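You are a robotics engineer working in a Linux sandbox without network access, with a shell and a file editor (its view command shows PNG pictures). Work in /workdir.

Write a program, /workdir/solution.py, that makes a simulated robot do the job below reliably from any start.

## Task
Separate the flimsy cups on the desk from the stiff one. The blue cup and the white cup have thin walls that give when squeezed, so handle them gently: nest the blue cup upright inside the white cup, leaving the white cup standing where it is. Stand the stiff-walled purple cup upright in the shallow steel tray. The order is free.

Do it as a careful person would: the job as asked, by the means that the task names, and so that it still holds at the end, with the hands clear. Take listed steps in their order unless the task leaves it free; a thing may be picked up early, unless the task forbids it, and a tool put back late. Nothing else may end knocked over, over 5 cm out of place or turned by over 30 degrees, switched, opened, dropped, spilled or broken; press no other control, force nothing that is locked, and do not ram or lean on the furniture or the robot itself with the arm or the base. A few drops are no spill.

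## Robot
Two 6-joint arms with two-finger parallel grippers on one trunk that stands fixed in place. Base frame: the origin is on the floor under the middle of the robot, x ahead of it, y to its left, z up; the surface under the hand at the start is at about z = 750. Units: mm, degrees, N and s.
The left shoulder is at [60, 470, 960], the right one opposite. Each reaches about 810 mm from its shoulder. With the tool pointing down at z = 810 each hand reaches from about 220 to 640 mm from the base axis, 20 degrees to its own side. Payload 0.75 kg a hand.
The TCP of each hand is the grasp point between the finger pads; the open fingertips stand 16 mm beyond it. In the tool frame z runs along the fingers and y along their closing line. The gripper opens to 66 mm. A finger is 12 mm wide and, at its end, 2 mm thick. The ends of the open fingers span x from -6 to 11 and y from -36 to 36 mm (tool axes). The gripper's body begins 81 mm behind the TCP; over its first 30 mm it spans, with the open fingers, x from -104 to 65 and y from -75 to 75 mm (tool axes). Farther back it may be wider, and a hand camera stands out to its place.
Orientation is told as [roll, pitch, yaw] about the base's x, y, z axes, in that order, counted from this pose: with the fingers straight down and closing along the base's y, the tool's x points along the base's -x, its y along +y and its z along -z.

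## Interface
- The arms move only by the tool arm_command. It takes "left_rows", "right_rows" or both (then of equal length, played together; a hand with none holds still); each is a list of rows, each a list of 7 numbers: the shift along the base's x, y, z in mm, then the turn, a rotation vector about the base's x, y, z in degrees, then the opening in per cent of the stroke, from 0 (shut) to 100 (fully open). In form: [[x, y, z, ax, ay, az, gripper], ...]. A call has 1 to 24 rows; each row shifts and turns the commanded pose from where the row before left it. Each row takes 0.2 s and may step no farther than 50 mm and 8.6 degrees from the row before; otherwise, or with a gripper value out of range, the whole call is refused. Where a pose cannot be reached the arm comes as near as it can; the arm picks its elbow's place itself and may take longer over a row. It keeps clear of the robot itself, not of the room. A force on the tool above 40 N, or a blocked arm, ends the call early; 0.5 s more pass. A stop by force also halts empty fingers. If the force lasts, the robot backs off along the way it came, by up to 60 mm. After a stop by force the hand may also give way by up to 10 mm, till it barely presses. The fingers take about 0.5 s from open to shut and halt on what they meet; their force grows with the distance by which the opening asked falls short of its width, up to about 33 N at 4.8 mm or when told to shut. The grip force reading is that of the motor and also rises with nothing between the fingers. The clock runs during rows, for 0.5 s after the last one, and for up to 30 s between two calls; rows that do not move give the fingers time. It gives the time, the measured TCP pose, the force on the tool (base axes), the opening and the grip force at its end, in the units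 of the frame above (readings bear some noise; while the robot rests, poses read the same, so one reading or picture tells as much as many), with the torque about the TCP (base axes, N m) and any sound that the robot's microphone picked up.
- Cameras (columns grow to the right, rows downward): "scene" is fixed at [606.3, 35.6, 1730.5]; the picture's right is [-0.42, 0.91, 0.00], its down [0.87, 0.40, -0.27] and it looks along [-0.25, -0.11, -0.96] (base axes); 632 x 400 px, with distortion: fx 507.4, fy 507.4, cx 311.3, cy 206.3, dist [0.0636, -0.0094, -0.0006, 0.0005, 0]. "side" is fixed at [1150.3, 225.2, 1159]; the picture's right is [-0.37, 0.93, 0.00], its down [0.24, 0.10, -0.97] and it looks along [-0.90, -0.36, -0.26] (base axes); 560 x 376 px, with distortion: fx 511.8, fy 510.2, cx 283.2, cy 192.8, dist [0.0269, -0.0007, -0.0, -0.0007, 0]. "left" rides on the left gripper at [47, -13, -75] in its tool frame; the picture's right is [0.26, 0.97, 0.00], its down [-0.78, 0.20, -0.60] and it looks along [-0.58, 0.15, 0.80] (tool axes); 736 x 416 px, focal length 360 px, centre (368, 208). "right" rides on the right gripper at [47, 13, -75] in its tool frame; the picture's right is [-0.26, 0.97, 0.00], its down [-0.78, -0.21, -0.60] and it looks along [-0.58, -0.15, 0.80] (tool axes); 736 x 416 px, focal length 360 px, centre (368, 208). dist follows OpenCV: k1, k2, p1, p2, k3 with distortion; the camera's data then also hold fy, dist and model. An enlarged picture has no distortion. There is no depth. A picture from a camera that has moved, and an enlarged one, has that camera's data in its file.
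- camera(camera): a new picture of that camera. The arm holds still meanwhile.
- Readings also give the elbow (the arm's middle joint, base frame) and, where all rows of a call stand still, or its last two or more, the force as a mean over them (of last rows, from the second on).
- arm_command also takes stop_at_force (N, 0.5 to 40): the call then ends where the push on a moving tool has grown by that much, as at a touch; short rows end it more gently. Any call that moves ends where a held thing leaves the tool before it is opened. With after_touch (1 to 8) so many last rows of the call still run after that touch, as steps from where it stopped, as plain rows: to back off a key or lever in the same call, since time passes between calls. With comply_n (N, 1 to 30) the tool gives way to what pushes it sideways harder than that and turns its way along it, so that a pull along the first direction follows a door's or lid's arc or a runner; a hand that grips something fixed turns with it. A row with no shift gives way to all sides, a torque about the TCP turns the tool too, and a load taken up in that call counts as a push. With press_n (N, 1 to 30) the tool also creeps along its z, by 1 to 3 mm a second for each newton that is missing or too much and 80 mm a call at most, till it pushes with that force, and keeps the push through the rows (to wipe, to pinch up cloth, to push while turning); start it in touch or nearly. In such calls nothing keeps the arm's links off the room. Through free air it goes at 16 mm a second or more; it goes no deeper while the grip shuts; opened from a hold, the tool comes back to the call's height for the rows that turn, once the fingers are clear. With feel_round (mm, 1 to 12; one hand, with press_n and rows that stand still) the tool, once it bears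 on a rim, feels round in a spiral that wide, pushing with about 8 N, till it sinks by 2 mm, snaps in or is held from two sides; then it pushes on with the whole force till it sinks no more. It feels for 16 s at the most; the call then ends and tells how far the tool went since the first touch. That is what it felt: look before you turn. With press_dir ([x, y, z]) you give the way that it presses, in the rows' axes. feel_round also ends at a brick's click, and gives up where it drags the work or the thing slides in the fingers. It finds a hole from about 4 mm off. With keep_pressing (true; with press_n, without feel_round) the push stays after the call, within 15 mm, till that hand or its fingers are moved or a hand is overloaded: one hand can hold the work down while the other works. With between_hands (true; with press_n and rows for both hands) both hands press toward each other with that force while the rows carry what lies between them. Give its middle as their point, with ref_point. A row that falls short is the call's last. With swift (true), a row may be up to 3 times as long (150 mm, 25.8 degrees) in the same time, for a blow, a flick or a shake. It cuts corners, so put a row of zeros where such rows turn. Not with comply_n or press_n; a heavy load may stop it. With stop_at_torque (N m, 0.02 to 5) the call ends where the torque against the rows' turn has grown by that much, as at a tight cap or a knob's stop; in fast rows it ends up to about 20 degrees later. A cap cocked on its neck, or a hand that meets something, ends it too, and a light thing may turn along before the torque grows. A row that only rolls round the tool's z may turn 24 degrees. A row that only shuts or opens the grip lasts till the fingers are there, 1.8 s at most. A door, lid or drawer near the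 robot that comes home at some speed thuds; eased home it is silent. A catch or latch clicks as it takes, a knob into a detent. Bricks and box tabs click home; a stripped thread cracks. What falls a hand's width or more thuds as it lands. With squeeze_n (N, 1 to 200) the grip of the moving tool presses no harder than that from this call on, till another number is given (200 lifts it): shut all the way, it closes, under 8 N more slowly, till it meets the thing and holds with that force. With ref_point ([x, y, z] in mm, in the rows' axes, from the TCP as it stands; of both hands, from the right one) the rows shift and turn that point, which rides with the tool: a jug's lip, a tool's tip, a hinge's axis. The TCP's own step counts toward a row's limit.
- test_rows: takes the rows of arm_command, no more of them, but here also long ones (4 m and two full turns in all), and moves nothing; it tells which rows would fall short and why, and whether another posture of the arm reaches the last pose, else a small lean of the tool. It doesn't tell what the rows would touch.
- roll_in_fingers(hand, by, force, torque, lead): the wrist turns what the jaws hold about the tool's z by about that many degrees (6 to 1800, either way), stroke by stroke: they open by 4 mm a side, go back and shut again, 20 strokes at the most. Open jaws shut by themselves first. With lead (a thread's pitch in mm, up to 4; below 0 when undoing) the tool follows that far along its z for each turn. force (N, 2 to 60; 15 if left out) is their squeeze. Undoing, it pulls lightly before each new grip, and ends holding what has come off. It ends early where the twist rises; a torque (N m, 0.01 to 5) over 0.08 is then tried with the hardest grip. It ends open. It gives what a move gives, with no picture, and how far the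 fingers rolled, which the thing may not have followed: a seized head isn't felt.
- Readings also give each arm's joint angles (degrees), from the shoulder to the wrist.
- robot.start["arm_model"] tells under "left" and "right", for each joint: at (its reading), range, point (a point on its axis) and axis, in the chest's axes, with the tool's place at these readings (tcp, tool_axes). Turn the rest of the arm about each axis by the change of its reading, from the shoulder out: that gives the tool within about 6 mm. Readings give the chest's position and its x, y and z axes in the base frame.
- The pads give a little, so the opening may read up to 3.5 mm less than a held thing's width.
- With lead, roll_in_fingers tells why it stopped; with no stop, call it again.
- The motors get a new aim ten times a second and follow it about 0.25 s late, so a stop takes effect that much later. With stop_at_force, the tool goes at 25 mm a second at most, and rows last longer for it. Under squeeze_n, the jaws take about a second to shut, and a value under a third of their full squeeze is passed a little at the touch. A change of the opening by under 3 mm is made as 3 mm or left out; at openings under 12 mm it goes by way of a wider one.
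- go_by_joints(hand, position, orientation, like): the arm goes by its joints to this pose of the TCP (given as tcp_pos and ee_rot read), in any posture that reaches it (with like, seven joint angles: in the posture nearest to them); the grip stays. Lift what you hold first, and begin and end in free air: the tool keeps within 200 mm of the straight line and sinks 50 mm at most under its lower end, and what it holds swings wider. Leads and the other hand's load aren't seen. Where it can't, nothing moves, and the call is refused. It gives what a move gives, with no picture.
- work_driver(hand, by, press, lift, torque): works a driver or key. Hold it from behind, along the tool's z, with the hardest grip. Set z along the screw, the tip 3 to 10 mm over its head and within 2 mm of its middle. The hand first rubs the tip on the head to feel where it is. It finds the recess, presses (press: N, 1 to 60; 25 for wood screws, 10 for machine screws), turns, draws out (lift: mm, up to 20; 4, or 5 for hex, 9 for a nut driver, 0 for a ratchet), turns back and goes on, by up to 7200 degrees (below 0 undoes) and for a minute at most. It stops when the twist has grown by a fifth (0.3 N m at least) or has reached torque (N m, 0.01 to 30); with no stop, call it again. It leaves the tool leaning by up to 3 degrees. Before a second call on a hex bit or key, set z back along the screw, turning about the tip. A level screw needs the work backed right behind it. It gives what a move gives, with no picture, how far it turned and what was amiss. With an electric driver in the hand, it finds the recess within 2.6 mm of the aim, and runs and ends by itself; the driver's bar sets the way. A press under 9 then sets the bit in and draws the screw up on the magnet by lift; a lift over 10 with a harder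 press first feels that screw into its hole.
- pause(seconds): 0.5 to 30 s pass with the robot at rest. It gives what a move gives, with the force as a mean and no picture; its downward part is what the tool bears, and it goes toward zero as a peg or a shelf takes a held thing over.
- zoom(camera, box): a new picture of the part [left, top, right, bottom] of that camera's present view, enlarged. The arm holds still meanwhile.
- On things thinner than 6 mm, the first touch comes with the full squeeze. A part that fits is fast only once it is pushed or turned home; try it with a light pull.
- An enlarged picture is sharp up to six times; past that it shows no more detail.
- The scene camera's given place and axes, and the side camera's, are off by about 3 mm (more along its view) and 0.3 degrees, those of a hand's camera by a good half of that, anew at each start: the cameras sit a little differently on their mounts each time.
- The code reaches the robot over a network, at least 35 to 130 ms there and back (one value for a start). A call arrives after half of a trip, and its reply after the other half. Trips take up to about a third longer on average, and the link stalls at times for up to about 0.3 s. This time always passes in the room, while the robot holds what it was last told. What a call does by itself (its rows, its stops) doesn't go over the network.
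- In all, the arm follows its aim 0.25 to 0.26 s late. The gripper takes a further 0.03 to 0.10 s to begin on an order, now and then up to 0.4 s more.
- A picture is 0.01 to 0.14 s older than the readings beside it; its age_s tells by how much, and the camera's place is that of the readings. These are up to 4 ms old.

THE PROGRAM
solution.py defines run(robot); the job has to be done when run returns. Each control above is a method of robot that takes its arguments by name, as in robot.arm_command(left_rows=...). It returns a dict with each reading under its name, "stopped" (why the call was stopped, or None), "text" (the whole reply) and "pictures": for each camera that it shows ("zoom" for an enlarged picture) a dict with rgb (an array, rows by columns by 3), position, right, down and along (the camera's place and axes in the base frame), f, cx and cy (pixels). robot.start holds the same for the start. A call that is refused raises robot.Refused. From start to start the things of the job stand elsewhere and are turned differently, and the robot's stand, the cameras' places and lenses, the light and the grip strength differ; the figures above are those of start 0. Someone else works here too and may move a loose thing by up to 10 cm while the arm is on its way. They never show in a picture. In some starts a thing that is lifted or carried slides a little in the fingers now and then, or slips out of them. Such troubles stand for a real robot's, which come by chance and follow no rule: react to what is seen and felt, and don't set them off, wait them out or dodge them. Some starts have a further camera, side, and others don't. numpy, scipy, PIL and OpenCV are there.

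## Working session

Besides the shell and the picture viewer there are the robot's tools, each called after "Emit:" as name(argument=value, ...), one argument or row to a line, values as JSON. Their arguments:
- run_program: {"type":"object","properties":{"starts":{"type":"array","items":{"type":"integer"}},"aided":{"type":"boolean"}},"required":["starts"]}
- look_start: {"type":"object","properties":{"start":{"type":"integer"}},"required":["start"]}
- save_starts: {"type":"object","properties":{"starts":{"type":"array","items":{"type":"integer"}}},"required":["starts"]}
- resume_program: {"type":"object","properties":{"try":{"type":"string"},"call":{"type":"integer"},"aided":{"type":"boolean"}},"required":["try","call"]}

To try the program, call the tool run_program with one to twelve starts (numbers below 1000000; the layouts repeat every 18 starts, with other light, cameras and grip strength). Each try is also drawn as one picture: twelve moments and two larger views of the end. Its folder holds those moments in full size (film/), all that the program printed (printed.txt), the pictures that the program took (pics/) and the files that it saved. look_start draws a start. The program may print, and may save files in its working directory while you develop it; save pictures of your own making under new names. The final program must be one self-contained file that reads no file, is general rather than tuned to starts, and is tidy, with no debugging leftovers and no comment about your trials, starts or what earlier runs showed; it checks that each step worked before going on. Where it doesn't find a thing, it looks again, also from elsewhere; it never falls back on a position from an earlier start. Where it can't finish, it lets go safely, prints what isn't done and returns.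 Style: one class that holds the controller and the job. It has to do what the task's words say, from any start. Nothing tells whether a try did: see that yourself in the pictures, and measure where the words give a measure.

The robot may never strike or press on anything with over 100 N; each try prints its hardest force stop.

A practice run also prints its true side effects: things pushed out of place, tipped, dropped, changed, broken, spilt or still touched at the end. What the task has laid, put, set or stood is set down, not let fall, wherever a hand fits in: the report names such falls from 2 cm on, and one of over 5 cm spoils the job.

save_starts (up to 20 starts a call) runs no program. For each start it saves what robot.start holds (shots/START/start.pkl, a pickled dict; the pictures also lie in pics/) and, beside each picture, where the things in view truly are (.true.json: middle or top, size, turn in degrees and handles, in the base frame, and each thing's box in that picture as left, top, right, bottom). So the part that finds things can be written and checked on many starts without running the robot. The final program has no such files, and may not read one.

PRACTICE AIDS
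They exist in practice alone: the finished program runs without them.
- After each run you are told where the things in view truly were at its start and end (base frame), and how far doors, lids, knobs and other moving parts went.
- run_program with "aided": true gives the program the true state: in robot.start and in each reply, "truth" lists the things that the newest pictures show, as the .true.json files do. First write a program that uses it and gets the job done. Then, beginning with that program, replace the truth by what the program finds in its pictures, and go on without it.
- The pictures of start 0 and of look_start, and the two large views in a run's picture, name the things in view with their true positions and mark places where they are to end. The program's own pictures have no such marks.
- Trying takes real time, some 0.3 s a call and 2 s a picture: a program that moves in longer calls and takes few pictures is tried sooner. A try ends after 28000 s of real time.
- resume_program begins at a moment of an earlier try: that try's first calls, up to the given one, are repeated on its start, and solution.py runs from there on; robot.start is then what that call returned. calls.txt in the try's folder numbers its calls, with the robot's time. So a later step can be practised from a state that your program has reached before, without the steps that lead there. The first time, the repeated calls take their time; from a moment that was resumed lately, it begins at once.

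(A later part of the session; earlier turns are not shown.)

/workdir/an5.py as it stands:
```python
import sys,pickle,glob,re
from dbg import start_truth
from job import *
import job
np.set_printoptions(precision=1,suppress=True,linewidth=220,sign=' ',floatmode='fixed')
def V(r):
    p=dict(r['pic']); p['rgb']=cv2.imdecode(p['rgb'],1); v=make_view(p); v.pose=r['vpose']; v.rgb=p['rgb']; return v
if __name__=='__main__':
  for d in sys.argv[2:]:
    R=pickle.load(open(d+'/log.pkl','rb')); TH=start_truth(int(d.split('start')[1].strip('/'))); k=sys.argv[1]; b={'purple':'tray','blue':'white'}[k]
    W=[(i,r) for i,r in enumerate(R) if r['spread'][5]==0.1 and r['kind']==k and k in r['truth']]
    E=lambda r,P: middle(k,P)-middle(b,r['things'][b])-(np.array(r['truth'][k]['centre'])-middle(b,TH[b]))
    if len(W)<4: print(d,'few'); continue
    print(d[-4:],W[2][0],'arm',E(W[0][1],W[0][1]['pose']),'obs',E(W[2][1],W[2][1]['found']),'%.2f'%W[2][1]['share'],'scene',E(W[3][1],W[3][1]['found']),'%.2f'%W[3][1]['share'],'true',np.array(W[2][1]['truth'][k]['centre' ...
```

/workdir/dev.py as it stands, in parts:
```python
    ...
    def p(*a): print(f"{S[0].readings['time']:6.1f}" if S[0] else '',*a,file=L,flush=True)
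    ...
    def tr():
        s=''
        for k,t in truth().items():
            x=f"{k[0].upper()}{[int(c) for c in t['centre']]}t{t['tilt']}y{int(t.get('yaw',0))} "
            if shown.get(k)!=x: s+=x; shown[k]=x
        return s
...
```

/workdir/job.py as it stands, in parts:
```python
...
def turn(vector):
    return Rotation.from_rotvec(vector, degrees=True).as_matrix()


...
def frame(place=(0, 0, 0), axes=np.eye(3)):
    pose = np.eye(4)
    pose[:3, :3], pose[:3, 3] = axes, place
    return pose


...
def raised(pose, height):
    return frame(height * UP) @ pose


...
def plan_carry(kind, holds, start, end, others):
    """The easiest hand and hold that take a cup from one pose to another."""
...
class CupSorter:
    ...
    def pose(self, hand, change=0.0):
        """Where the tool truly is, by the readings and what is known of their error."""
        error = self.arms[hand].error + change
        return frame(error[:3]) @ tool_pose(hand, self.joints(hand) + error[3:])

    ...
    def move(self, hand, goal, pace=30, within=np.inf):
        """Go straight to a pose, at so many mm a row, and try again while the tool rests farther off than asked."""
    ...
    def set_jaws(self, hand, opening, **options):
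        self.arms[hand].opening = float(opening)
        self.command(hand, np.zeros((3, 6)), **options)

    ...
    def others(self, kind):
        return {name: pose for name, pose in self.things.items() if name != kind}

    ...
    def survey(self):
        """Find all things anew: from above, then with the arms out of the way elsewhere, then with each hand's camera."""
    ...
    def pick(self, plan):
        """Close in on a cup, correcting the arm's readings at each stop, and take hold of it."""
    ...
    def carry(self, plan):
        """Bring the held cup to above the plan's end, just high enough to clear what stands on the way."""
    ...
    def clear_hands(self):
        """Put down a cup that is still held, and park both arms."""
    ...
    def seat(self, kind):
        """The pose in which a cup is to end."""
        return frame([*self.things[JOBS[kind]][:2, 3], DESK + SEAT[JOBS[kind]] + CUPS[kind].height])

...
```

```bash
cd /workdir && sed -n 420,910p job.py
```

```text
        cue = np.minimum(1 - view.channels[..., 0], 0.5) * (np.maximum(view.masks["blue"], view.masks["purple"]) <= 0)
    pixels = [project(view, places[:, None] + k * cup.rim * ring(16)) for k in (0.3, 0.75, 1.25)]
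    core, wall, around = (sample(cue, circle) for circle in pixels)
    scores = core.mean(1) + wall.mean(1) - around.mean(1) - np.quantile(around, 0.8, axis=1)
    scores -= 0.5 * sample(view.dark, pixels[1], 1.0).mean(1)
    return [frame(places[i]) for i in best_apart(scores, places) if scores[i] > 0.1]


def fallen_guesses(view, kind, standing):
    """Likely poses of a lying or leaning cup: those near a standing guess whose outline best fits the coloured patch."""
    shifts = np.array(list(product(range(-36, 37, 4), range(-36, 37, 4), [0])))
    place = levelled(standing, DESK + 40, view.pose[:3, 3])[:3, 3]
    scores, poses = [], []
    for heading, slant in [*product(range(0, 360, 15), [None]), *product(range(0, 360, 30), (20, 40, 70, 100))]:
        pose = fallen(kind, place, heading, slant)
        drawn, centre = outline(view, kind, pose), middle(kind, pose)
        rim = drawn.points[drawn.outer] - centre
        fill = sum(np.sign(1 - k) * sample(view.masks[kind], project(view, shifts[:, None] + centre + k * rim)).mean(1)
                   for k in (0.7, 0.9, 1.1, 1.3))
        scores.append(fill.max())
        poses.append(frame(shifts[fill.argmax()]) @ pose)
    return [poses[i] for i in best_apart(scores, 100 * np.array(poses)[:, :3, 2], 6) if scores[i] > 1]


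def tray_guesses(view):
    """Likely poses of the tray: light rectangles of its size in a top view of the desk."""
    cell = 2.5
    grid = np.dstack([*np.mgrid[-240:240, -240:240] * cell, np.zeros((480, 480))])
    long, wide = round((TRAY.length / 2 - 3) / cell), round((TRAY.width / 2 - 3) / cell)
    scores, poses = [], []
    for angle in range(0, 180, 4):
        pose = frame([np.mean(WORK_X), 0, DESK + TRAY.height], rot("z", angle))
        light = sample(view.channels, project(view, apply(pose, grid)))[..., 0]
        dx, dy = np.square(np.gradient(np.log(light + 0.1)))
        lengthwise = (dy - dx) / (dx + dy + 0.04 ** 2)
        sides, ends = cv2.blur(lengthwise, (3, 2 * long - 10)), cv2.blur(-lengthwise, (2 * wide - 10, 3))
        rim = np.array([np.roll(sides, s * wide, 1) for s in (-1, 1)] + [np.roll(ends, s * long, 0) for s in (-1, 1)])
        bright = cv2.blur(np.float32(light > 0.35), (2 * wide - 8, 2 * long - 8))
        score = (rim.mean(0) + rim.min(0)) * np.minimum(1.5 * bright, 1)
        scores.append(score.max())
        poses.append(pose @ frame(grid.reshape(-1, 3)[score.argmax()]))
    return [poses[i] for i in best_apart(scores, np.array(poses)[:, :3, 3]) if scores[i] > 0.5]


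def guesses(view, kind):
    """Poses in which to look for a thing, the likeliest first, each with its spread."""
    standing = tray_guesses(view) if kind == "tray" else cup_guesses(view, kind)
    yield from ((pose, STANDING) for pose in standing)
    for patch in standing if kind in JOBS else []:
        yield from ((pose, FALLEN) for pose in fallen_guesses(view, kind, patch))


# ---------------------------------------------------------------- the robot and its job

class CupSorter:
    """Drives both arms through the job. A step that did not work raises RuntimeError."""

    def __init__(self, robot):
        self.robot, self.readings = robot, robot.start
        self.cameras = {name: make_view(robot.camera(camera=name)["pictures"][name]) for name in ("scene", *SHOULDER)}
        self.arms = {hand: SimpleNamespace(aim=self.joints(hand), sag=np.zeros(6), opening=100.0, plan=None, error=np.zeros(9),
                                           doubt=np.diag(READING_ERROR ** 2),
                                           camera=inv(self.read_pose(hand)) @ self.cameras[hand].pose) for hand in SHOULDER}
        self.things = {}

    # ------------------------------------------------------------ moving

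    def read_pose(self, hand):
        return frame(self.readings[hand + "_tcp_pos"], rot("xyz", self.readings[hand + "_ee_rot"]) @ FINGERS_DOWN)

    def joints(self, hand):
        return joint_angles(hand, self.read_pose(hand))

    def pose(self, hand, change=0.0):
        """Where the tool truly is, by the readings and what is known of their error."""
        error = self.arms[hand].error + change
        return frame(error[:3]) @ tool_pose(hand, self.joints(hand) + error[3:])

    def joints_for(self, hand, pose):
        """The joint readings at which the tool is truly at a pose."""
        error = self.arms[hand].error
        return joint_angles(hand, frame(-error[:3]) @ pose) - error[3:]

    def command(self, hand, steps, **options):
        arm = self.arms[hand]
        rows = [[*map(float, step), arm.opening] for step in steps]
        for first in range(0, len(rows), 24):
            self.readings = self.robot.arm_command(**{hand + "_rows": rows[first:first + 24]}, **options)
            if self.readings["stopped"]:
                arm.aim, arm.sag = self.joints(hand), np.zeros(6)
                raise RuntimeError(self.readings["stopped"])

    def follow(self, hand, path):
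        """Run through joint readings, aiming each joint ahead by its sag and its friction's dead band."""
        arm, start = self.arms[hand], self.joints(hand)
        passed, way, steps = start, np.zeros(6), []
        for joints in path:
            moving = np.abs(joints - passed) > 0.08
            way, passed = np.where(moving, np.sign(joints - passed), way), np.where(moving, joints, passed)
            before = tool_pose(hand, arm.aim)
            arm.aim = np.where(way != 0, joints + arm.sag + way * DEAD_BAND, arm.aim)
            after = tool_pose(hand, arm.aim)
            step = np.r_[after[:3, 3] - before[:3, 3], turn_of(after @ inv(before))]
            parts = int(max(norm(step[:3]) / 49, norm(step[3:]) / 8.4)) + 1
            steps += [step / parts] * parts
        self.command(hand, steps)
        end = self.joints(hand)
        lead = arm.aim - end
        arm.doubt = arm.doubt + np.diag(READING_DRIFT ** 2) * min(np.abs(end - start).max() / 10, 1)
        sag = np.where(np.abs(end - start) > 0.3, (arm.sag + lead - way * DEAD_BAND) / 2, arm.sag)
        arm.sag = np.clip(sag, lead - DEAD_BAND, lead + DEAD_BAND).clip(-MOST_SAG, MOST_SAG)

    def swing(self, hand, goal):
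        """Go to a pose through free air, by the joints, without letting the tool dip on the way."""
        start, end = self.joints(hand), self.joints_for(hand, goal)
        heights, path = [tool_pose(hand, joints)[2, 3] for joints in (start, end)], []
        for share in eased(np.abs((end - start) / [5, 5, 6, 8, 8, 8]).max()):
            joints = start + share * (end - start)
            pose = tool_pose(hand, joints)
            dip = max(np.interp(share, (0, 1), heights) - pose[2, 3], 0)
            path.append(np.r_[joint_angles(hand, raised(pose, dip))[:3], joints[3:]])
        self.follow(hand, path)

    def move(self, hand, goal, pace=30, within=np.inf):
        """Go straight to a pose, at so many mm a row, and try again while the tool rests farther off than asked."""
        if strain(hand, goal) > 35:
            raise RuntimeError(f"the {hand} hand cannot reach its goal")
        for _ in range(6):
            here = self.pose(hand)
            spin, shift = turn_of(goal @ inv(here)), goal[:3, 3] - here[:3, 3]
            wrist = shift - HAND * (goal[:3, 2] - here[:3, 2])
            shares = eased(max(norm(shift) / pace, norm(wrist) / pace, norm(spin) / 6))
            poses = [nudge(share * np.r_[wrist, spin], apply(here, [0, 0, -HAND])) @ here for share in shares]
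            self.follow(hand, [self.joints_for(hand, pose) for pose in poses])
            miss = norm((self.pose(hand)[:3, 3] - goal[:3, 3]) * [1, 1, 0.5])
            if miss < within or miss > 20:
                break
        if miss > max(within, 9):
            raise RuntimeError(f"the {hand} hand fell short of its goal")

    def set_jaws(self, hand, opening, **options):
        self.arms[hand].opening = float(opening)
        self.command(hand, np.zeros((3, 6)), **options)

    def park(self, hand, yaw=20):
        self.arms[hand].opening = 100.0
        self.swing(hand, tool_pose(hand, np.array([INWARD[hand] * yaw, -25, 108, 0, 97, 0])))

    # ------------------------------------------------------------ seeing

    def lens(self, camera):
        """A camera's whole field of view, from where the camera now truly is."""
        if camera in self.arms:
            self.cameras[camera].pose = self.pose(camera) @ self.arms[camera].camera
        return self.cameras[camera]

    def look(self, camera):
        view = make_view(self.robot.camera(camera=camera)["pictures"][camera])
        view.pose = self.lens(camera).pose
        return view

    def look_closely(self, camera, kind, pose, margin):
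        """An enlarged view of a thing with so many mm round it."""
        lens = self.lens(camera)
        size, pixels = np.array(lens.dark.shape[::-1]), outline(lens, kind, pose).pixels
        extent = np.ptp(pixels, axis=0) + 2 * margin * lens.focal / norm(pose[:3, 3] - lens.pose[:3, 3])
        part = size * np.clip(np.max(extent / size), 1 / 5, 1)
        corner = np.clip((pixels.min(0) + pixels.max(0) - part) / 2, 0, size - part)
        view = make_view(self.robot.zoom(camera=camera, box=[int(x) for x in (*corner, *(corner + part))])["pictures"]["zoom"])
        view.pose = lens.pose
        if kind == "blue" and "white" in self.things and apart(pose, self.things["white"]) < 25:
            view.hidden_below = min(self.things["white"][2, 3], pose[2, 3] - 20)
        return view

    def inspect(self, camera, kind, guess, spread):
        """The best fit of a thing near a guess, from a close look."""
        view = self.look_closely(camera, kind, guess, 12 + 2 * spread[0])
        return search(view, kind, guess, middle(kind, guess), spread)

    def find(self, camera, kind):
        """Look for a thing on the desk and note how it stands or lies; tell whether it was seen."""
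        whole, best = self.look(camera), SimpleNamespace(share=0.0)
        for guess, spread in guesses(whole, kind):
            found = self.inspect(camera, kind, guess, spread)
            if found.share > best.share + 0.05:
                best = found
            if best.share > 0.7:
                break
        if best.share < 0.58:
            return False
        eye = whole.pose[:3, 3] if camera == "scene" else best.pose[:3, 3] + UP  # a hand's tilt is too unsure to go by
        pose = levelled(best.pose, rest_height(kind, best.pose), eye)
        heading = np.degrees(np.arctan2(pose[1, 2], pose[0, 2]))
        self.things[kind] = fallen(kind, middle(kind, pose), heading, tilt(pose)) if kind in CUPS else pose
        return True

    def calibrate(self, hand, kind, spread):
        """Learn the error of an arm's readings from how its camera sees a thing; tell whether that is in its place."""
        arm, thing, lens = self.arms[hand], self.things[kind], self.lens(hand)
        eye = lens.pose[:3, 3]
        if np.any(np.abs(project(lens, thing[:3, 3]) - lens.centre) > lens.centre):
            return False
        view = self.look_closely(hand, kind, thing, spread * (12 + norm(thing[:3, 3] - eye) / 8))
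        found = search(view, kind, thing, eye, spread * np.array([8, 8, 8, 3, 3, 3]))
        motions = [self.pose(hand) @ inv(self.pose(hand, 0.01 * change)) for change in np.eye(9)]
        slopes = np.array([np.r_[apply(motion, eye) - eye, turn_of(motion)] for motion in motions]).T / 0.01
        doubt = inv(inv(arm.doubt) + slopes.T @ found.knowledge @ slopes)
        change = doubt @ slopes.T @ found.evidence
        surprise = np.sqrt(change @ inv(arm.doubt) @ change)
        if found.share < 0.35 or found.hits < 30 or surprise > 6:
            return False
        arm.error, arm.doubt = arm.error + change, doubt
        return True

    def find_nest(self, white):
        """Note the blue cup as being in the white one if it shows raised where that, now hidden by it, stood."""
        self.things["white"] = white
        seat = self.seat("blue")
        found = self.inspect("scene", "blue", seat, STANDING)
        rise = found.pose[2, 3] - seat[2, 3]
        if found.share < 0.58 or rise < -14:
            del self.things["white"]
        elif rise > 14:
            self.things["blue"] = found.pose
        else:
            self.things["blue"] = levelled(found.pose, seat[2, 3], self.lens("scene").pose[:3, 3])
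            self.things["white"] = raised(self.things["blue"], -SEAT["white"])

    def others(self, kind):
        return {name: pose for name, pose in self.things.items() if name != kind}

    def missing(self):
        return [kind for kind in NAMES if kind not in self.things]

    def survey(self):
        """Find all things anew: from above, then with the arms out of the way elsewhere, then with each hand's camera."""
        white, self.things = self.things.get("white"), {}
        for yaw in (None, 50):
            if yaw is not None and self.missing():
                for hand in SHOULDER:
                    self.park(hand, yaw)
            if "white" in self.missing() and not self.find("scene", "white") and white is not None:
                self.find_nest(white)
            for kind in self.missing():
                self.find("scene", kind)
        for hand in SHOULDER:
            if self.missing():
                self.look_around(hand)

    def look_around(self, hand):
        """Sweep a hand's camera over the desk, from the middle outward, for what the scene camera does not show."""
        self.park(OTHER[hand])
        for yaw, twist in ((50, 0), (35, 0), (25, 10), (20, 30)):
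            if self.missing():
                self.swing(hand, tool_pose(hand, np.array([INWARD[hand] * yaw, -10, 95, 0, 80, INWARD[hand] * twist])))
                self.get_bearings(hand)
            for kind in self.missing():
                self.find(hand, kind)
        self.park(hand)

    def get_bearings(self, hand):
        """Learn where a hand's camera is from the things in its view."""
        landmarks = [kind for kind in ("blue", "purple", "white", "tray")
                     if kind in self.things and tilt(self.things[kind]) < 5]
        if any(self.calibrate(hand, kind, 1.0) for kind in landmarks):
            for kind in landmarks:
                self.calibrate(hand, kind, 0.35)

    def watch(self, plan, spread):
        """The pose of a held cup, as the other hand's camera or else the scene camera shows it; notes how it is held."""
        for camera, width in ((OTHER[plan.hand], spread), (OTHER[plan.hand], 2.0), ("scene", 1.0)):
            guess = self.pose(plan.hand) @ inv(plan.grip)
            found = self.inspect(camera, plan.kind, guess, width * HELD)
            if found.share > 0.5 and self.holding(plan.hand):
                plan.grip = inv(found.pose) @ self.pose(plan.hand)
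                return found.pose
        raise RuntimeError(f"the {NAMES[plan.kind]} is not seen in the fingers")

    def shift_of(self, camera, base):
        """How far from its noted place a camera sees the thing that a cup is to go into."""
        if base == "desk":
            return np.zeros(3)
        noted = self.things[base]
        found = self.inspect(camera, base, noted, STANDING / 2)
        if found.share < 0.35 or apart(found.pose, noted) > 15:
            raise RuntimeError(f"the {NAMES[base]} is not seen where it was")
        return (levelled(found.pose, noted[2, 3], self.lens(camera).pose[:3, 3]) - noted)[:3, 3]

    # ------------------------------------------------------------ handling

    def holding(self, hand):
        return self.arms[hand].opening == 0 and self.readings[hand + "_opening"] > 0.8

    def pick(self, plan):
        """Close in on a cup, correcting the arm's readings at each stop, and take hold of it."""
        hand, hold, arm = plan.hand, plan.hold, self.arms[plan.hand]
        first = plan.start @ hold.looks[0]
        self.swing(hand, raised(first, max(50, DESK + 190 - first[2, 3])))
        for stop, spread, within in zip([*hold.looks, hold.ready], (1.0, 0.5, 0.3), (np.inf, np.inf, 2.5)):
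            arm.opening = float(hold.gape if stop is hold.ready else 100)
            self.move(hand, plan.start @ stop, within=within)
            if not self.calibrate(hand, plan.kind, spread):
                raise RuntimeError(f"the {NAMES[plan.kind]} is not seen where it was")
        arm.plan = plan
        self.move(hand, plan.start @ hold.grip, pace=15, within=1.5 if hold.side else np.inf)
        self.set_jaws(hand, 0, squeeze_n=hold.squeeze)
        if not self.holding(hand):
            raise RuntimeError(f"the fingers missed the {NAMES[plan.kind]}")

    def aim(self, plan, cups):
        """End a plan in the pose that is handiest for how the cup now sits in the fingers; tell if that is in reach."""
        cost, plan.end = easiest(plan.hand, cups, plan.hold.spins, [plan.grip], self.others(plan.kind))
        return cost < HARDEST_PLAN

    def carry(self, plan):
        """Bring the held cup to above the plan's end, just high enough to clear what stands on the way."""
        hand, here, goal = plan.hand, self.pose(plan.hand), plan.end @ plan.grip
        way = np.linspace(here[:2, 3], goal[:2, 3], 20)
        turning = max(tilt(plan.end), tilt(here @ inv(plan.grip))) > CROOKED
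        tops = [max(pose[2, 3], DESK + 2 * CUPS[kind].rim) for kind, pose in self.others(plan.kind).items()
                if kind in CUPS and norm(way - pose[:2, 3], axis=1).min() < (220 if turning else 135)]
        level = max([DESK + TRAY.height, *tops]) + CUPS[plan.kind].height + 22 + 5 * turning
        self.move(hand, raised(here, level - here[2, 3]), pace=20, within=5)
        if turning:
            self.swing(hand, raised(goal, level - goal[2, 3]))
        self.move(hand, raised(goal, level - goal[2, 3]), pace=25, within=4)
        if not self.holding(hand):
            raise RuntimeError(f"the {NAMES[plan.kind]} slipped out")

    def lower(self, plan, base):
        """Steer the held cup, as the other hand sees it, through the mouth of its place and down onto its seat."""
        def hold_at(height, **options):
            self.move(plan.hand, raised(plan.end, height) @ plan.grip, **options)

        def off_centre():
            return apart(cup @ frame(-CUPS[plan.kind].height * UP), plan.end)

        watcher, mouth, play = OTHER[plan.hand], MOUTH[base], PLAY[base]
        cup, shift = self.watch(plan, 1.0), self.shift_of(watcher, base)
        plan.end = frame(shift) @ plan.end
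        for _ in range(8):
            ready = off_centre() < play / 2 and tilt(cup) < 4 and cup[2, 3] < plan.end[2, 3] + mouth + 14
            if ready:
                hold_at(mouth - 8, pace=8)
            elif tilt(cup) < CROOKED:
                hold_at(mouth + 8, pace=15, within=play / 3)
            elif self.aim(plan, [plan.end]):
                self.carry(plan)
            else:
                break
            cup = self.watch(plan, 0.5)
            if ready and off_centre() < 1.5 * play and tilt(cup) < 6:
                if norm(self.shift_of(watcher, base) - shift) > 2 * play:
                    break
                if base == "white":
                    hold_at(16, pace=10, within=1.8)
                hold_at(1, pace=8)
                return
        raise RuntimeError(f"the {NAMES[plan.kind]} could not be lined up with its place")

    def put_back(self, plan):
        """Set a held cup down where it was or, if it has turned too far in the fingers for that, on bare desk."""
        spots = self.free_spots(plan.kind)
        standing = [fallen(plan.kind, spot, 0, 0) for spot in spots]
        lying = [fallen(plan.kind, spot, heading) for spot in spots for heading in range(0, 360, 30)]
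        if any(self.aim(plan, cups) for cups in ([plan.start], standing, lying) if cups):
            self.carry(plan)
            self.move(plan.hand, plan.end @ plan.grip, pace=10)

    def let_go(self, plan):
        """Open the fingers just enough and draw them back the way they came."""
        hand, hold, arm = plan.hand, plan.hold, self.arms[plan.hand]
        arm.plan = None
        self.set_jaws(hand, max(arm.opening, hold.slack))
        self.move(hand, self.pose(hand) @ inv(plan.grip) @ hold.ready @ inv(hold.grip) @ plan.grip, pace=15)

    def clear_hands(self):
        """Put down a cup that is still held, and park both arms."""
        for hand, arm in self.arms.items():
            try:
                if self.holding(hand):
                    self.put_back(arm.plan)
            finally:
                if arm.plan:
                    self.let_go(arm.plan)
            here = self.pose(hand)
            if here[2, 3] < DESK + 170:
                self.move(hand, raised(here, DESK + 190 - here[2, 3]))
        for hand, arm in self.arms.items():
            arm.error, arm.doubt = np.zeros(9), np.diag(READING_ERROR ** 2)
            self.park(hand)

    # ------------------------------------------------------------ the job

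    def seat(self, kind):
        """The pose in which a cup is to end."""
        return frame([*self.things[JOBS[kind]][:2, 3], DESK + SEAT[JOBS[kind]] + CUPS[kind].height])

    def seated(self, kind):
        if kind not in self.things or JOBS[kind] not in self.things:
            return False
        cup, base = self.things[kind], self.things[JOBS[kind]]
        room = np.array([TRAY.length, TRAY.width]) / 2 - CUPS[kind].foot - 3 if JOBS[kind] == "tray" else 10
        inside = np.all(np.abs(apply(inv(base), cup[:3, 3])[:2]) < room)
        return inside and tilt(cup) < 8 and abs(cup[2, 3] - self.seat(kind)[2, 3]) < 10

    def free_spots(self, kind):
        """Some places with room for a cup: bare desk between the arms, the handiest first, and where it is now."""
        def roomy(spot, gap):
            half = {name: [TRAY.length / 2, TRAY.width / 2] if name == "tray" else CUPS[name].rim for name in self.things}
            return all(np.max(np.abs(apply(inv(pose), [*spot, pose[2, 3]])[:2]) - half[name]) > gap
                       for name, pose in self.others(kind).items())

        def bare(spot):
            light = sample(view.channels, project(view, patch[None] + [*spot, DESK]))[..., 0]
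            return light.min() > max(0.5, 0.7 * light.max())

        view, own = self.look("scene"), middle(kind, self.things[kind])[:2]
        patch = np.concatenate([radius * ring(60) for radius in range(5, 60, 3)])
        reach = [pose[0, 3] for pose in self.things.values()]
        grid = product(np.arange(min(reach), max(reach), 20), range(-200, 201, 20))
        spots = sorted((spot for spot in grid if roomy(spot, 65) and bare(spot)), key=lambda spot: np.hypot(spot[0] - 480, 2 * spot[1]))
        return spots[:15:3] + [own] * roomy(own, 50)

    def next_carry(self, kind):
        """The first step of the easiest route to a cup's seat, and what the cup is set on or in after it.

        Where no one hold reaches both ends, the cup is stood on the desk between; a lying one may be turned before that."""
        def plan(holds, start, end):
            return plan_carry(kind, holds, start, end, self.others(kind))

        cup, seat = self.things[kind], self.seat(kind)
        routes = [[plan(pinches, cup, seat)]]
        for spot in self.free_spots(kind) if routes[0][0].cost > 60 else []:
            stand = fallen(kind, spot, 0, 0)
            onward = plan(pinches, stand, seat)
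            routes.append([plan(pinches, cup, stand), onward])
            for heading in range(60, 301, 30) if tilt(cup) > 60 else []:
                turned = fallen(kind, spot, heading)
                first = plan(straddles, cup, turned)
                if first.cost < HARDEST_PLAN:
                    routes += [[first, plan(pinches, turned, seat)], [first, plan(pinches, turned, stand), onward]]
        route = min(routes, key=lambda route: sum(step.cost + 25 for step in route))
        if max(step.cost for step in route) > HARDEST_PLAN:
            raise RuntimeError(f"the {NAMES[kind]} or the {NAMES[JOBS[kind]]} is out of reach")
        return route[0], "desk" if len(route) > 1 else JOBS[kind]

    def transfer(self, kind, bearing):
        """Move a cup one step toward its seat while the free hand watches from about the given bearing."""
        plan, base = self.next_carry(kind)
        watcher, upright = OTHER[plan.hand], tilt(plan.end) < 45
        if upright:
            stops = plan.start @ plan.grip, plan.start @ plan.hold.looks[0], plan.end @ plan.grip
            busy = [raised(pose, height) for pose in stops for height in (0, 100)]
            self.swing(watcher, plan_watch(watcher, self.arms[watcher].camera, plan.end[:3, 3], self.things, busy, bearing))
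            self.get_bearings(watcher)
            self.shift_of(watcher, base)
        self.pick(plan)
        self.carry(plan)
        if upright:
            self.lower(plan, base)
        else:
            self.move(plan.hand, plan.end @ plan.grip, pace=10)
        self.let_go(plan)

    def run(self):
        tries, undone = dict.fromkeys(JOBS, 0), list(JOBS)
        for _ in range(len(JOBS) * TRIES + 4):
            try:
                self.clear_hands()
                self.survey()
                undone = [kind for kind in JOBS if not self.seated(kind)]
                kind = next((kind for kind in undone if tries[kind] < TRIES), None)
                if kind is None:
                    break
                tries[kind] += 1
                if {kind, JOBS[kind]}.isdisjoint(self.missing()):
                    self.transfer(kind, (15, 45, 80)[tries[kind] % 3])
                else:
                    tries[kind] += 2
            except (RuntimeError, self.robot.Refused) as trouble:
                print(f"Starting over: {trouble}")
        for kind in undone:
            print(f"Not done: the {NAMES[kind]} is not seen upright in the {NAMES[JOBS[kind]]}.")


def run(robot):
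    CupSorter(robot).run()
```

```bash
cd /workdir && cat > prelude.py <<'EOF'
import os,re
from job import *
import job
MODE=None
def go(S,p,R,tr):
    s=S[0]; n=int(re.findall(r'start(\d+)',os.getcwd())[-1]); rng=np.random.default_rng(n)
    if MODE=='drop':
        kind='blue' if n%2 else 'purple'
        s.clear_hands(); s.survey()
        a,b=s.things[kind],s.seat(kind)
        pl=plan_carry(kind,pinches,a,b,s.others(kind)); s.pick(pl)
        f=rng.uniform(0,0.5 if kind=='blue' else 0.9)
        pl.end=frame((b-a)[:3,3]*[f,f,0])@pl.start
        s.carry(pl); h=s.pose(pl.hand)
        s.move(pl.hand,raised(h,25)@frame(axes=turn(rng.uniform(-1,1,3)*[25,25,10])))
        s.arms[pl.hand].plan=None
        s.set_jaws(pl.hand,40); s.robot.pause(seconds=2); s.set_jaws(pl.hand,40); p('DROPPED',tr())
EOF
cp dev.py solution.py
```

```text
(no output)
```

Emit:
run_program(
  starts=[391234],
  aided=true,
)

```text
start 391234: the program ran to its end; ended at 122 s after 116 calls; force stops 0; side effects: none; picture: runs/019_start391234/film.png
truly, at the start (base frame, mm): rinse cup middle [469.0, -115.0, 793.0], turned 21.0 degrees; rinse cup middle [631.0, 109.0, 793.0], turned 11.0 degrees; mixer cup middle [526.0, 254.0, 788.0], turned 159.0 degrees; instrument tray top [427.0, 76.0, 753.0], turned -84.0 degrees; instrument tray middle [427.0, 76.0, 759.0], turned -84.0 degrees
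truly, at the end (base frame, mm): rinse cup middle [629.0, 93.0, 826.0], turned 19.0 degrees; rinse cup middle [629.0, 93.0, 793.0], turned 8.0 degrees; mixer cup middle [426.0, 75.0, 792.0], turned 132.0 degrees; instrument tray top [427.0, 76.0, 753.0], turned -84.0 degrees
truly, parts that move: desk phone zero key slides from 0 (shut) to 2 (open) mm: -0 at the start, -0 to -0 on the way, -0 at the end; desk phone nine key slides from 0 (shut) to 2 (open) mm: -0 at the start, -0 to -0 on the way, -0 at the end; cove light switch turns from -9 (shut) to 9 (open) degrees: 9 at the start, 9 to 9 on the way, 9 at the end; wall spot switch turns from -9 (shut) to 9 (open) degrees: 9 at the start, 9 to 9 on the way, 9 at the end
```

```bash
cd /workdir && grep -n "PLAN" runs/019_start391234/log.txt | cut -c1-200; awk '/PLAN blue/{f=1} f' runs/019_start391234/log.txt | sed 's/  */ /g' | cut -c1-230 | head -60
```

```text
11:   6.6 PLAN purple tray left side -1 lean 11 cost 6 [522.8 249.2 787.5] [-0.  0.  1.] -> [424.2  73.7 790.5] [0. 0. 1.]
66:  53.6 PLAN blue white left side -1 lean 45 cost 32 [ 465.4 -116.6  792.6] [0. 0. 1.] -> [626.3 106.2 825.5] [0. 0. 1.]
 53.6 PLAN blue white left side -1 lean 45 cost 32 [ 465.4 -116.6 792.6] [0. 0. 1.] -> [626.3 106.2 825.5] [0. 0. 1.]
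 61.9 swing c57 r [ 504.2 -297.8 1087.5] err [ -0.6 1.3 -13.9] q [ 8 15 74 35 83 -73] op 66.0 
 61.9 cal r ('blue', 1.0) False [0. 0. 0. 0. 0. 0. 0. 0. 0.]
 61.9 f25 c58 purple step [-4.2 0.8 7.3 -2.2 -2.6 4.2] hits 132 share 0.97 mid [400.6 56. 775.3] tilt 2.9 
 61.9 cal r ('purple', 1.0) True [ 1.5 0.2 -0.4 -1.1 0.8 0.5 2.1 -1.1 3.2]
 61.9 cal r ('blue', 0.35) False [ 1.5 0.2 -0.4 -1.1 0.8 0.5 2.1 -1.1 3.2]
 61.9 f26 c59 purple step [-0.1 -0.5 3.2 -0.2 -0.5 0.2] hits 116 share 0.85 mid [422.9 71. 789.2] tilt 0.3 
 61.9 cal r ('purple', 0.35) True [ 1.2 -0.3 -0.7 -1. 0.9 0.6 2.2 -1.2 3.4]
 61.9 f27 c60 white step [ 1.8 5. -10. 0.5 1.2 -0.6] hits 148 share 0.94 mid [627. 112.4 783.8] tilt 1.3 
 61.9 cal r ('white', 0.35) True [ 5.2 0.7 0.5 -1.3 0.9 -0.1 2.1 -0.4 2.6]
 61.9 f28 c61 tray step [ 0.3 2. -1.3 0.4 -0.6 0.7] hits 37 share 0.58 mid [423.1 77.5 760.2] tilt 0.7 
 61.9 cal r ('tray', 0.35) True [ 2.8 0.8 0. -1.2 0.6 0.1 1.9 -0.6 2.9]
 61.9 f29 c62 white step [ 1.1 3.4 -3.7 0. 0. 0.1] hits 132 share 0.84 mid [627.4 109.7 788.9] tilt 0.2 
 68.3 swing c63 l [406.2 -50.2 944.2] err [ -8.1 3.1 -18. ] q [-60 31 81 25 27 -43] op 65.5 
 69.5 move c64 l [406.2 -50.2 894.2] err [-2.1 -4.1 1. ] q [-60 35 82 32 21 -51] op 65.5 
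 69.5 f30 c65 blue step [ 0.4 -1.9 -3.7 0.6 -1.1 -0.6] hits 100 share 0.95 mid [ 467.3 -118.6 790.4] tilt 1.1 
 69.5 cal l ('blue', 1.0) True [-0.4 0.6 0.5 0. -0.3 -0. -1.2 0.6 -0.5]
 71.4 move c66 l [433.1 -73.3 875.9] err [-1.7 2.5 -5.5] q [-59 43 72 28 23 -45] op 65.5 
 71.4 f31 c67 blue step [-0.3 0.2 0.1 -0.1 0. -0. ] hits 95 share 0.96 mid [ 465. -116.7 792.8] tilt 0.3 
 71.4 cal l ('blue', 0.5) True [-0.2 0.3 0.5 0. -0.3 -0. -1.1 0.7 -0.5]
 73.5 move c68 l [485.3 -92.1 867.6] err [-1.5 1.1 -3. ] q [-55 53 54 17 28 -31] op 26.6 
 73.5 f32 c69 blue step [-0.1 -0.6 0.5 -0. 0.2 -0.1] hits 49 share 0.94 mid [ 464.8 -117.3 792.8] tilt 0.4 
 73.5 cal l ('blue', 0.3) True [-0.3 0.7 0.6 0.1 -0.3 -0. -1.2 0.5 -0.2]
 79.4 move c74 l [485.2 -92.2 835.6] err [-0.6 0.1 -1. ] q [-55 57 54 19 26 -33] op 26.6 
 81.9 jaws l 0 4.3 5.1 B[469, -121, 797]t6y26 
 84.3 move c76 l [486.3 -94.9 942.1] err [-0.6 -1.1 1. ] q [-55 50 46 13 39 -26] op 4.3 B[469, -122, 899]t6y26 
 88.8 move c77 l [649.1 127.7 942.1] err [-0.4 -0.6 5. ] q [-25 46 52 -28 44 33] op 4.3 B[627, 105, 902]t6y19 
 88.8 f33 c78 blue step [-0.5 0.6 -6.2 -3. 4.6 -0. ] hits 94 share 0.90 mid [624.7 106.3 898.1] tilt 6.0 
 88.8 WATCH blue [624.7 106.3 898.1] 6.0 grip [ 0.9 26.4 9.5]
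 88.8 f34 c79 white step [ 0.8 2.6 -3.1 0. 0. 0. ] hits 104 share 0.68 mid [627. 108.9 789.5] tilt 0.2 B[627, 105, 902]t6y18 
 92.1 move c81 l [644.8 121.4 937.5] err [-0.2 0.4 -0.3] q [-27 44 58 -23 36 32] op 4.3 B[627, 102, 889]t0y19 
 92.1 f35 c82 blue step [-0.6 0.3 -0.7 -0.3 0.1 -0. ] hits 72 share 0.86 mid [624.6 104. 884.5] tilt 0.3 
 92.1 WATCH blue [624.6 104. 884.5] 0.3 grip [ 1.7 26.4 10.3]
 94.0 move c83 l [645.3 120.8 922.3] err [-0.9 -1.4 3.6] q [-27 45 59 -24 34 34] op 4.3 B[626, 100, 878]t1y19 W[631, 109, 793]t1y11 
 94.0 f36 c84 blue step [-0.3 1.6 0.1 0.5 0.3 0. ] hits 56 share 0.91 mid [624.5 103.2 873.2] tilt 0.1 
 94.0 WATCH blue [624.5 103.2 873.2] 0.1 grip [ 2.5 25.6 10.1]
 94.0 f37 c85 white step [ 1.8 6.7 -6.1 0. -0. -0. ] hits 85 share 0.61 mid [628. 113. 786.5] tilt 0.2 
 96.8 move c86 l [645.3 119.7 894.1] err [-1.2 -0.3 -2.3] q [-27 47 62 -27 30 37] op 4.2 B[627, 98, 844]t3y21 W[629, 99, 793]t0y9 
 98.2 move c87 l [645.3 119.7 879.1] err [-1.7 -1.4 -1.2] q [-27 48 62 -30 28 40] op 4.0 B[626, 96, 830]t4y20 W[627, 95, 794]t3y8 
 100.0 jaws l 25 16.2 0.1 B[629, 93, 826]t0y19 W[629, 93, 793]t0y8 
 101.5 move c89 l [643. 117.9 909.8] err [-1.5 0.6 -6.1] q [-27 46 60 -26 33 36] op 16.2 
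 101.5 TRANSFER ok blue
 102.7 move c90 l [641.5 118.5 940. ] err [ 1.2 1.5 -0.3] q [-27 44 58 -23 37 32] op 16.2 
 107.6 swing c91 l [ 271.8 392.9 1093.8] err [ 1.1 6.8 17.2] q [-19 -27 106 1 98 -1] op 65.5 
 111.2 swing c92 r [ 271.8 -392.9 1093.8] err [ 1.9 -0.8 2.9] q [ 20 -26 108 0 96 -1] op 66.0 
 111.2 f38 c94 white step [-28.4 17.7 4.2 0. 0. -0. ] hits 56 share 0.39 mid [461.6 122.7 796.7] tilt 0.0 
 111.2 f39 c95 white step [ 8.8 18.2 1.9 0. 0. 0. ] hits 38 share 0.25 mid [773.8 228.2 794.4] tilt 0.0 
 111.2 f40 c96 white step [-18.5 -32.2 -1.5 -0. 0.1 0. ] hits 49 share 0.34 mid [451.5 132.8 791. ] tilt 0.1 
 111.2 f41 c97 white step [-1.4 -0.6 0.1 -0. -0. 0. ] hits 30 share 0.22 mid [438.6 -30.6 792.6] tilt 0.0 
 111.2 find scene white False 
 111.2 f42 c98 blue step [ -2.1 -15.3 -6.9 0. 0. 0. ] hits 80 share 1.00 mid [624.2 90.9 818.6] tilt 0.0 
 111.2 f43 c100 tray step [-5.8 0.4 -4. -0. 0. -0.3] hits 96 share 1.00 mid [423.4 74.2 755. ] tilt 0.0 
 111.2 find scene tray True (array([424.2, 73.7, 759. ]), 0)
 111.2 f44 c102 purple step [ 5.8 -1.2 -8.4 -0. 0. 0. ] hits 102 share 0.69 mid [420.8 73.8 779.1] tilt 0.0 
 111.2 f45 c103 purple step [-27. 6.9 -1.8 -0. 0. 0. ] hits 51 share 0.36 mid [448. 56.9 785.7] tilt 0.0 
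 111.2 f46 c104 purple step [ 3.7 14.6 2.1 -0.1 0. -0. ] hits 72 share 0.00 mid [623.7 99.6 789.6] tilt 0.1 
 111.2 f47 c105 purple step [ 5.5 -5.3 -4.3 8.7 15.3 -0.1] hits 59 share 0.38 mid [440.4 62.4 796. ] tilt 22.4 
 111.2 f48 c106 purple step [-1.7 1.7 -8.9 -3.3 -1. 0.3] hits 86 share 0.68 mid [417.2 81.3 787.8] tilt 16.7 
 111.2 f49 c107 purple step [-0.8 -0.3 1. -1.8 -3. 0.5] hits 43 share 0.36 mid [430.1 67.3 796.7] tilt 103.5 
 111.2 f50 c108 purple step [-1.1 -0.5 -2.4 -2.2 -1.9 2.5] hits 51 share 0.32 mid [425.8 71.2 792. ] tilt 67.3 
```

```bash
cd /workdir && cat an6.py; ls runs | cut -c1-3 | uniq -c; cat mont.py; cat show.py; ls runs/019_start391234 | head -80 | tr '\n' ' '
```

```text
from an5 import *
k=sys.argv[1]; b=JOBS[k]; A=[]
for d in sys.argv[2:]:
    R=pickle.load(open(d+'/log.pkl','rb')); TH=start_truth(int(d.split('start')[1].strip('/')))
    for i,r in enumerate(R[:-1]):
        n=R[i+1]
        if r['spread'][5]==0.1 and r['kind']==k and n['kind']==b and k in r['truth']:
            eye=r['vpose'][:3,3]; base=r['things'][b]; s=unit(middle(b,base)-eye)
            tb=np.array(r['truth'][b]['centre']) if b in r['truth'] else middle(b,TH[b])
            W=[x for x in R[i:i+4] if x['kind']==k and x['spread'][5]<=0.1 and k in x['truth']][:2]
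            e=np.mean([middle(k,x['found'])-(np.array(x['truth'][k]['centre'])-tb) for x in W],0)
            off=middle(b,n['found'])-middle(b,base)
            lat=off-s*(s@off); lev=middle(b,levelled(n['found'],base[2,3],eye))-middle(b,base)
            E=[e-middle(b,base)-o for o in (0,off,lat,lev)]; A.append(E)
            print(d[-6:],*E,'d %.0f'%norm(base[:3,3]-eye),'along',round(E[0]@s,1),round(off@s,1),'%.2f %.2f'%(r['share'],n['share'])); break
A=np.array(A); print('rms xy',np.sqrt((A[...,:2]**2).sum(2).mean(0)),'max',norm(A[...,:2],axis=2).max(0),'z',np.sqrt((A[...,2]**2).mean(0)))
      1 002
      4 003
      2 004
      4 005
      3 006
      3 009
     12 010
      8 011
     12 012
      1 013
      1 014
      1 015
      8 016
      1 017
      8 018
      1 019
import sys,cv2,numpy as np
def mont(files,out,cols=2,scale=1.0,labels=None):
    ims=[cv2.imread(f) if isinstance(f,str) else f for f in files]
    H=max(i.shape[0] for i in ims);W=max(i.shape[1] for i in ims)
    o=[]
    for k,(f,i) in enumerate(zip(files,ims)):
        c=np.zeros((H,W,3),np.uint8);c[:i.shape[0],:i.shape[1]]=i
        c=cv2.resize(c,None,fx=scale,fy=scale,interpolation=cv2.INTER_AREA)
        lab=labels[k] if labels else (f.split('/')[-1][:-4] if isinstance(f,str) else '')
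        cv2.putText(c,lab,(4,14),0,0.5,(0,255,255),1);o.append(c)
    while len(o)%cols:o.append(o[0]*0)
    cv2.imwrite(out,np.vstack([np.hstack(o[j:j+cols]) for j in range(0,len(o),cols)]))
if __name__=='__main__':
    mont(sys.argv[4:],sys.argv[1],int(sys.argv[2]),float(sys.argv[3]))
import sys
from an5 import *
from mont import mont
def overlay(r,f=None,k=2):
    v=V(r); f=f or search(v,r['kind'],r['pose'],r['pivot'],r['spread'])
    im=cv2.resize(v.rgb[:,:,::-1],None,fx=k,fy=k,interpolation=cv2.INTER_CUBIC)
    P,N,m,w=find_edges(v,r['kind'],f.pose,3); px=project(v,P)
    for p,n,mm,ww in zip(px,N,m,w):
        q=(p+mm*n+0.5)*k-0.5; c=(0,255,0) if abs(mm)<1.2 and ww>0.5 else ((0,255,255) if abs(mm)<1.2 and ww>0 else (0,0,255))
        cv2.circle(im,(int(q[0]*16),int(q[1]*16)),20,c,-1,cv2.LINE_AA,4)
    a=outline(v,r['kind'],f.pose).pixels; lo=np.maximum((a.min(0)-25)*k,0).astype(int); hi=((a.max(0)+25)*k).astype(int)
    return im[lo[1]:hi[1],lo[0]:hi[0]],f
if __name__=='__main__':
    ims=[];labs=[]
    for a in sys.argv[1:]:
        d,i=a.split(':'); R=pickle.load(open(glob.glob('runs/'+d.replace('_','_start'))[0]+'/log.pkl','rb'))
        for j in i.split(','):
            im,f=overlay(R[int(j)]); ims.append(im); labs.append(f'{d}:{j} {f.share:.2f}')
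    mont(ims,'/tmp/m.png',min(len(ims),3),1.0 if len(ims)<4 else 0.75,labs)
calls.txt f00_white.jpg f01_tray.jpg f02_blue.jpg f03_purple.jpg f04_blue.jpg f05_blue.jpg f06_purple.jpg f07_white.jpg f08_tray.jpg f09_tray.jpg f10_purple.jpg f11_purple.jpg f12_purple.jpg f13_purple.jpg f14_tray.jpg f15_purple.jpg f16_purple.jpg f17_tray.jpg f18_white.jpg f19_tray.jpg f20_blue.jpg f21_purple.jpg f22_purple.jpg f23_purple.jpg f24_purple.jpg f25_purple.jpg f26_purple.jpg f27_white.jpg f28_tray.jpg f29_white.jpg f30_blue.jpg f31_blue.jpg f32_blue.jpg f33_blue.jpg f34_white.jpg f35_blue.jpg f36_blue.jpg f37_white.jpg f38_white.jpg f39_white.jpg f40_white.jpg f41_white.jpg f42_blue.jpg f43_tray.jpg f44_purple.jpg f45_purple.jpg f46_purple.jpg f47_purple.jpg f48_purple.jpg f49_purple.jpg f50_purple.jpg f51_purple.jpg f52_purple.jpg f53_purple.jpg f54_purple.jpg f55_purple.jpg f56_purple.jpg f57_purple.jpg f58_purple.jpg film film.png job_copy.py log.pkl log.txt pics printed.txt solution.py 
```

```bash
cd /workdir && d=runs/019_start391234; python3 mont.py /tmp/m.png 2 0.9 $d/f29_white.jpg $d/f33_blue.jpg $d/f34_white.jpg $d/f35_blue.jpg $d/f44_purple.jpg $d/f48_purple.jpg
```

```text
(no output)
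```

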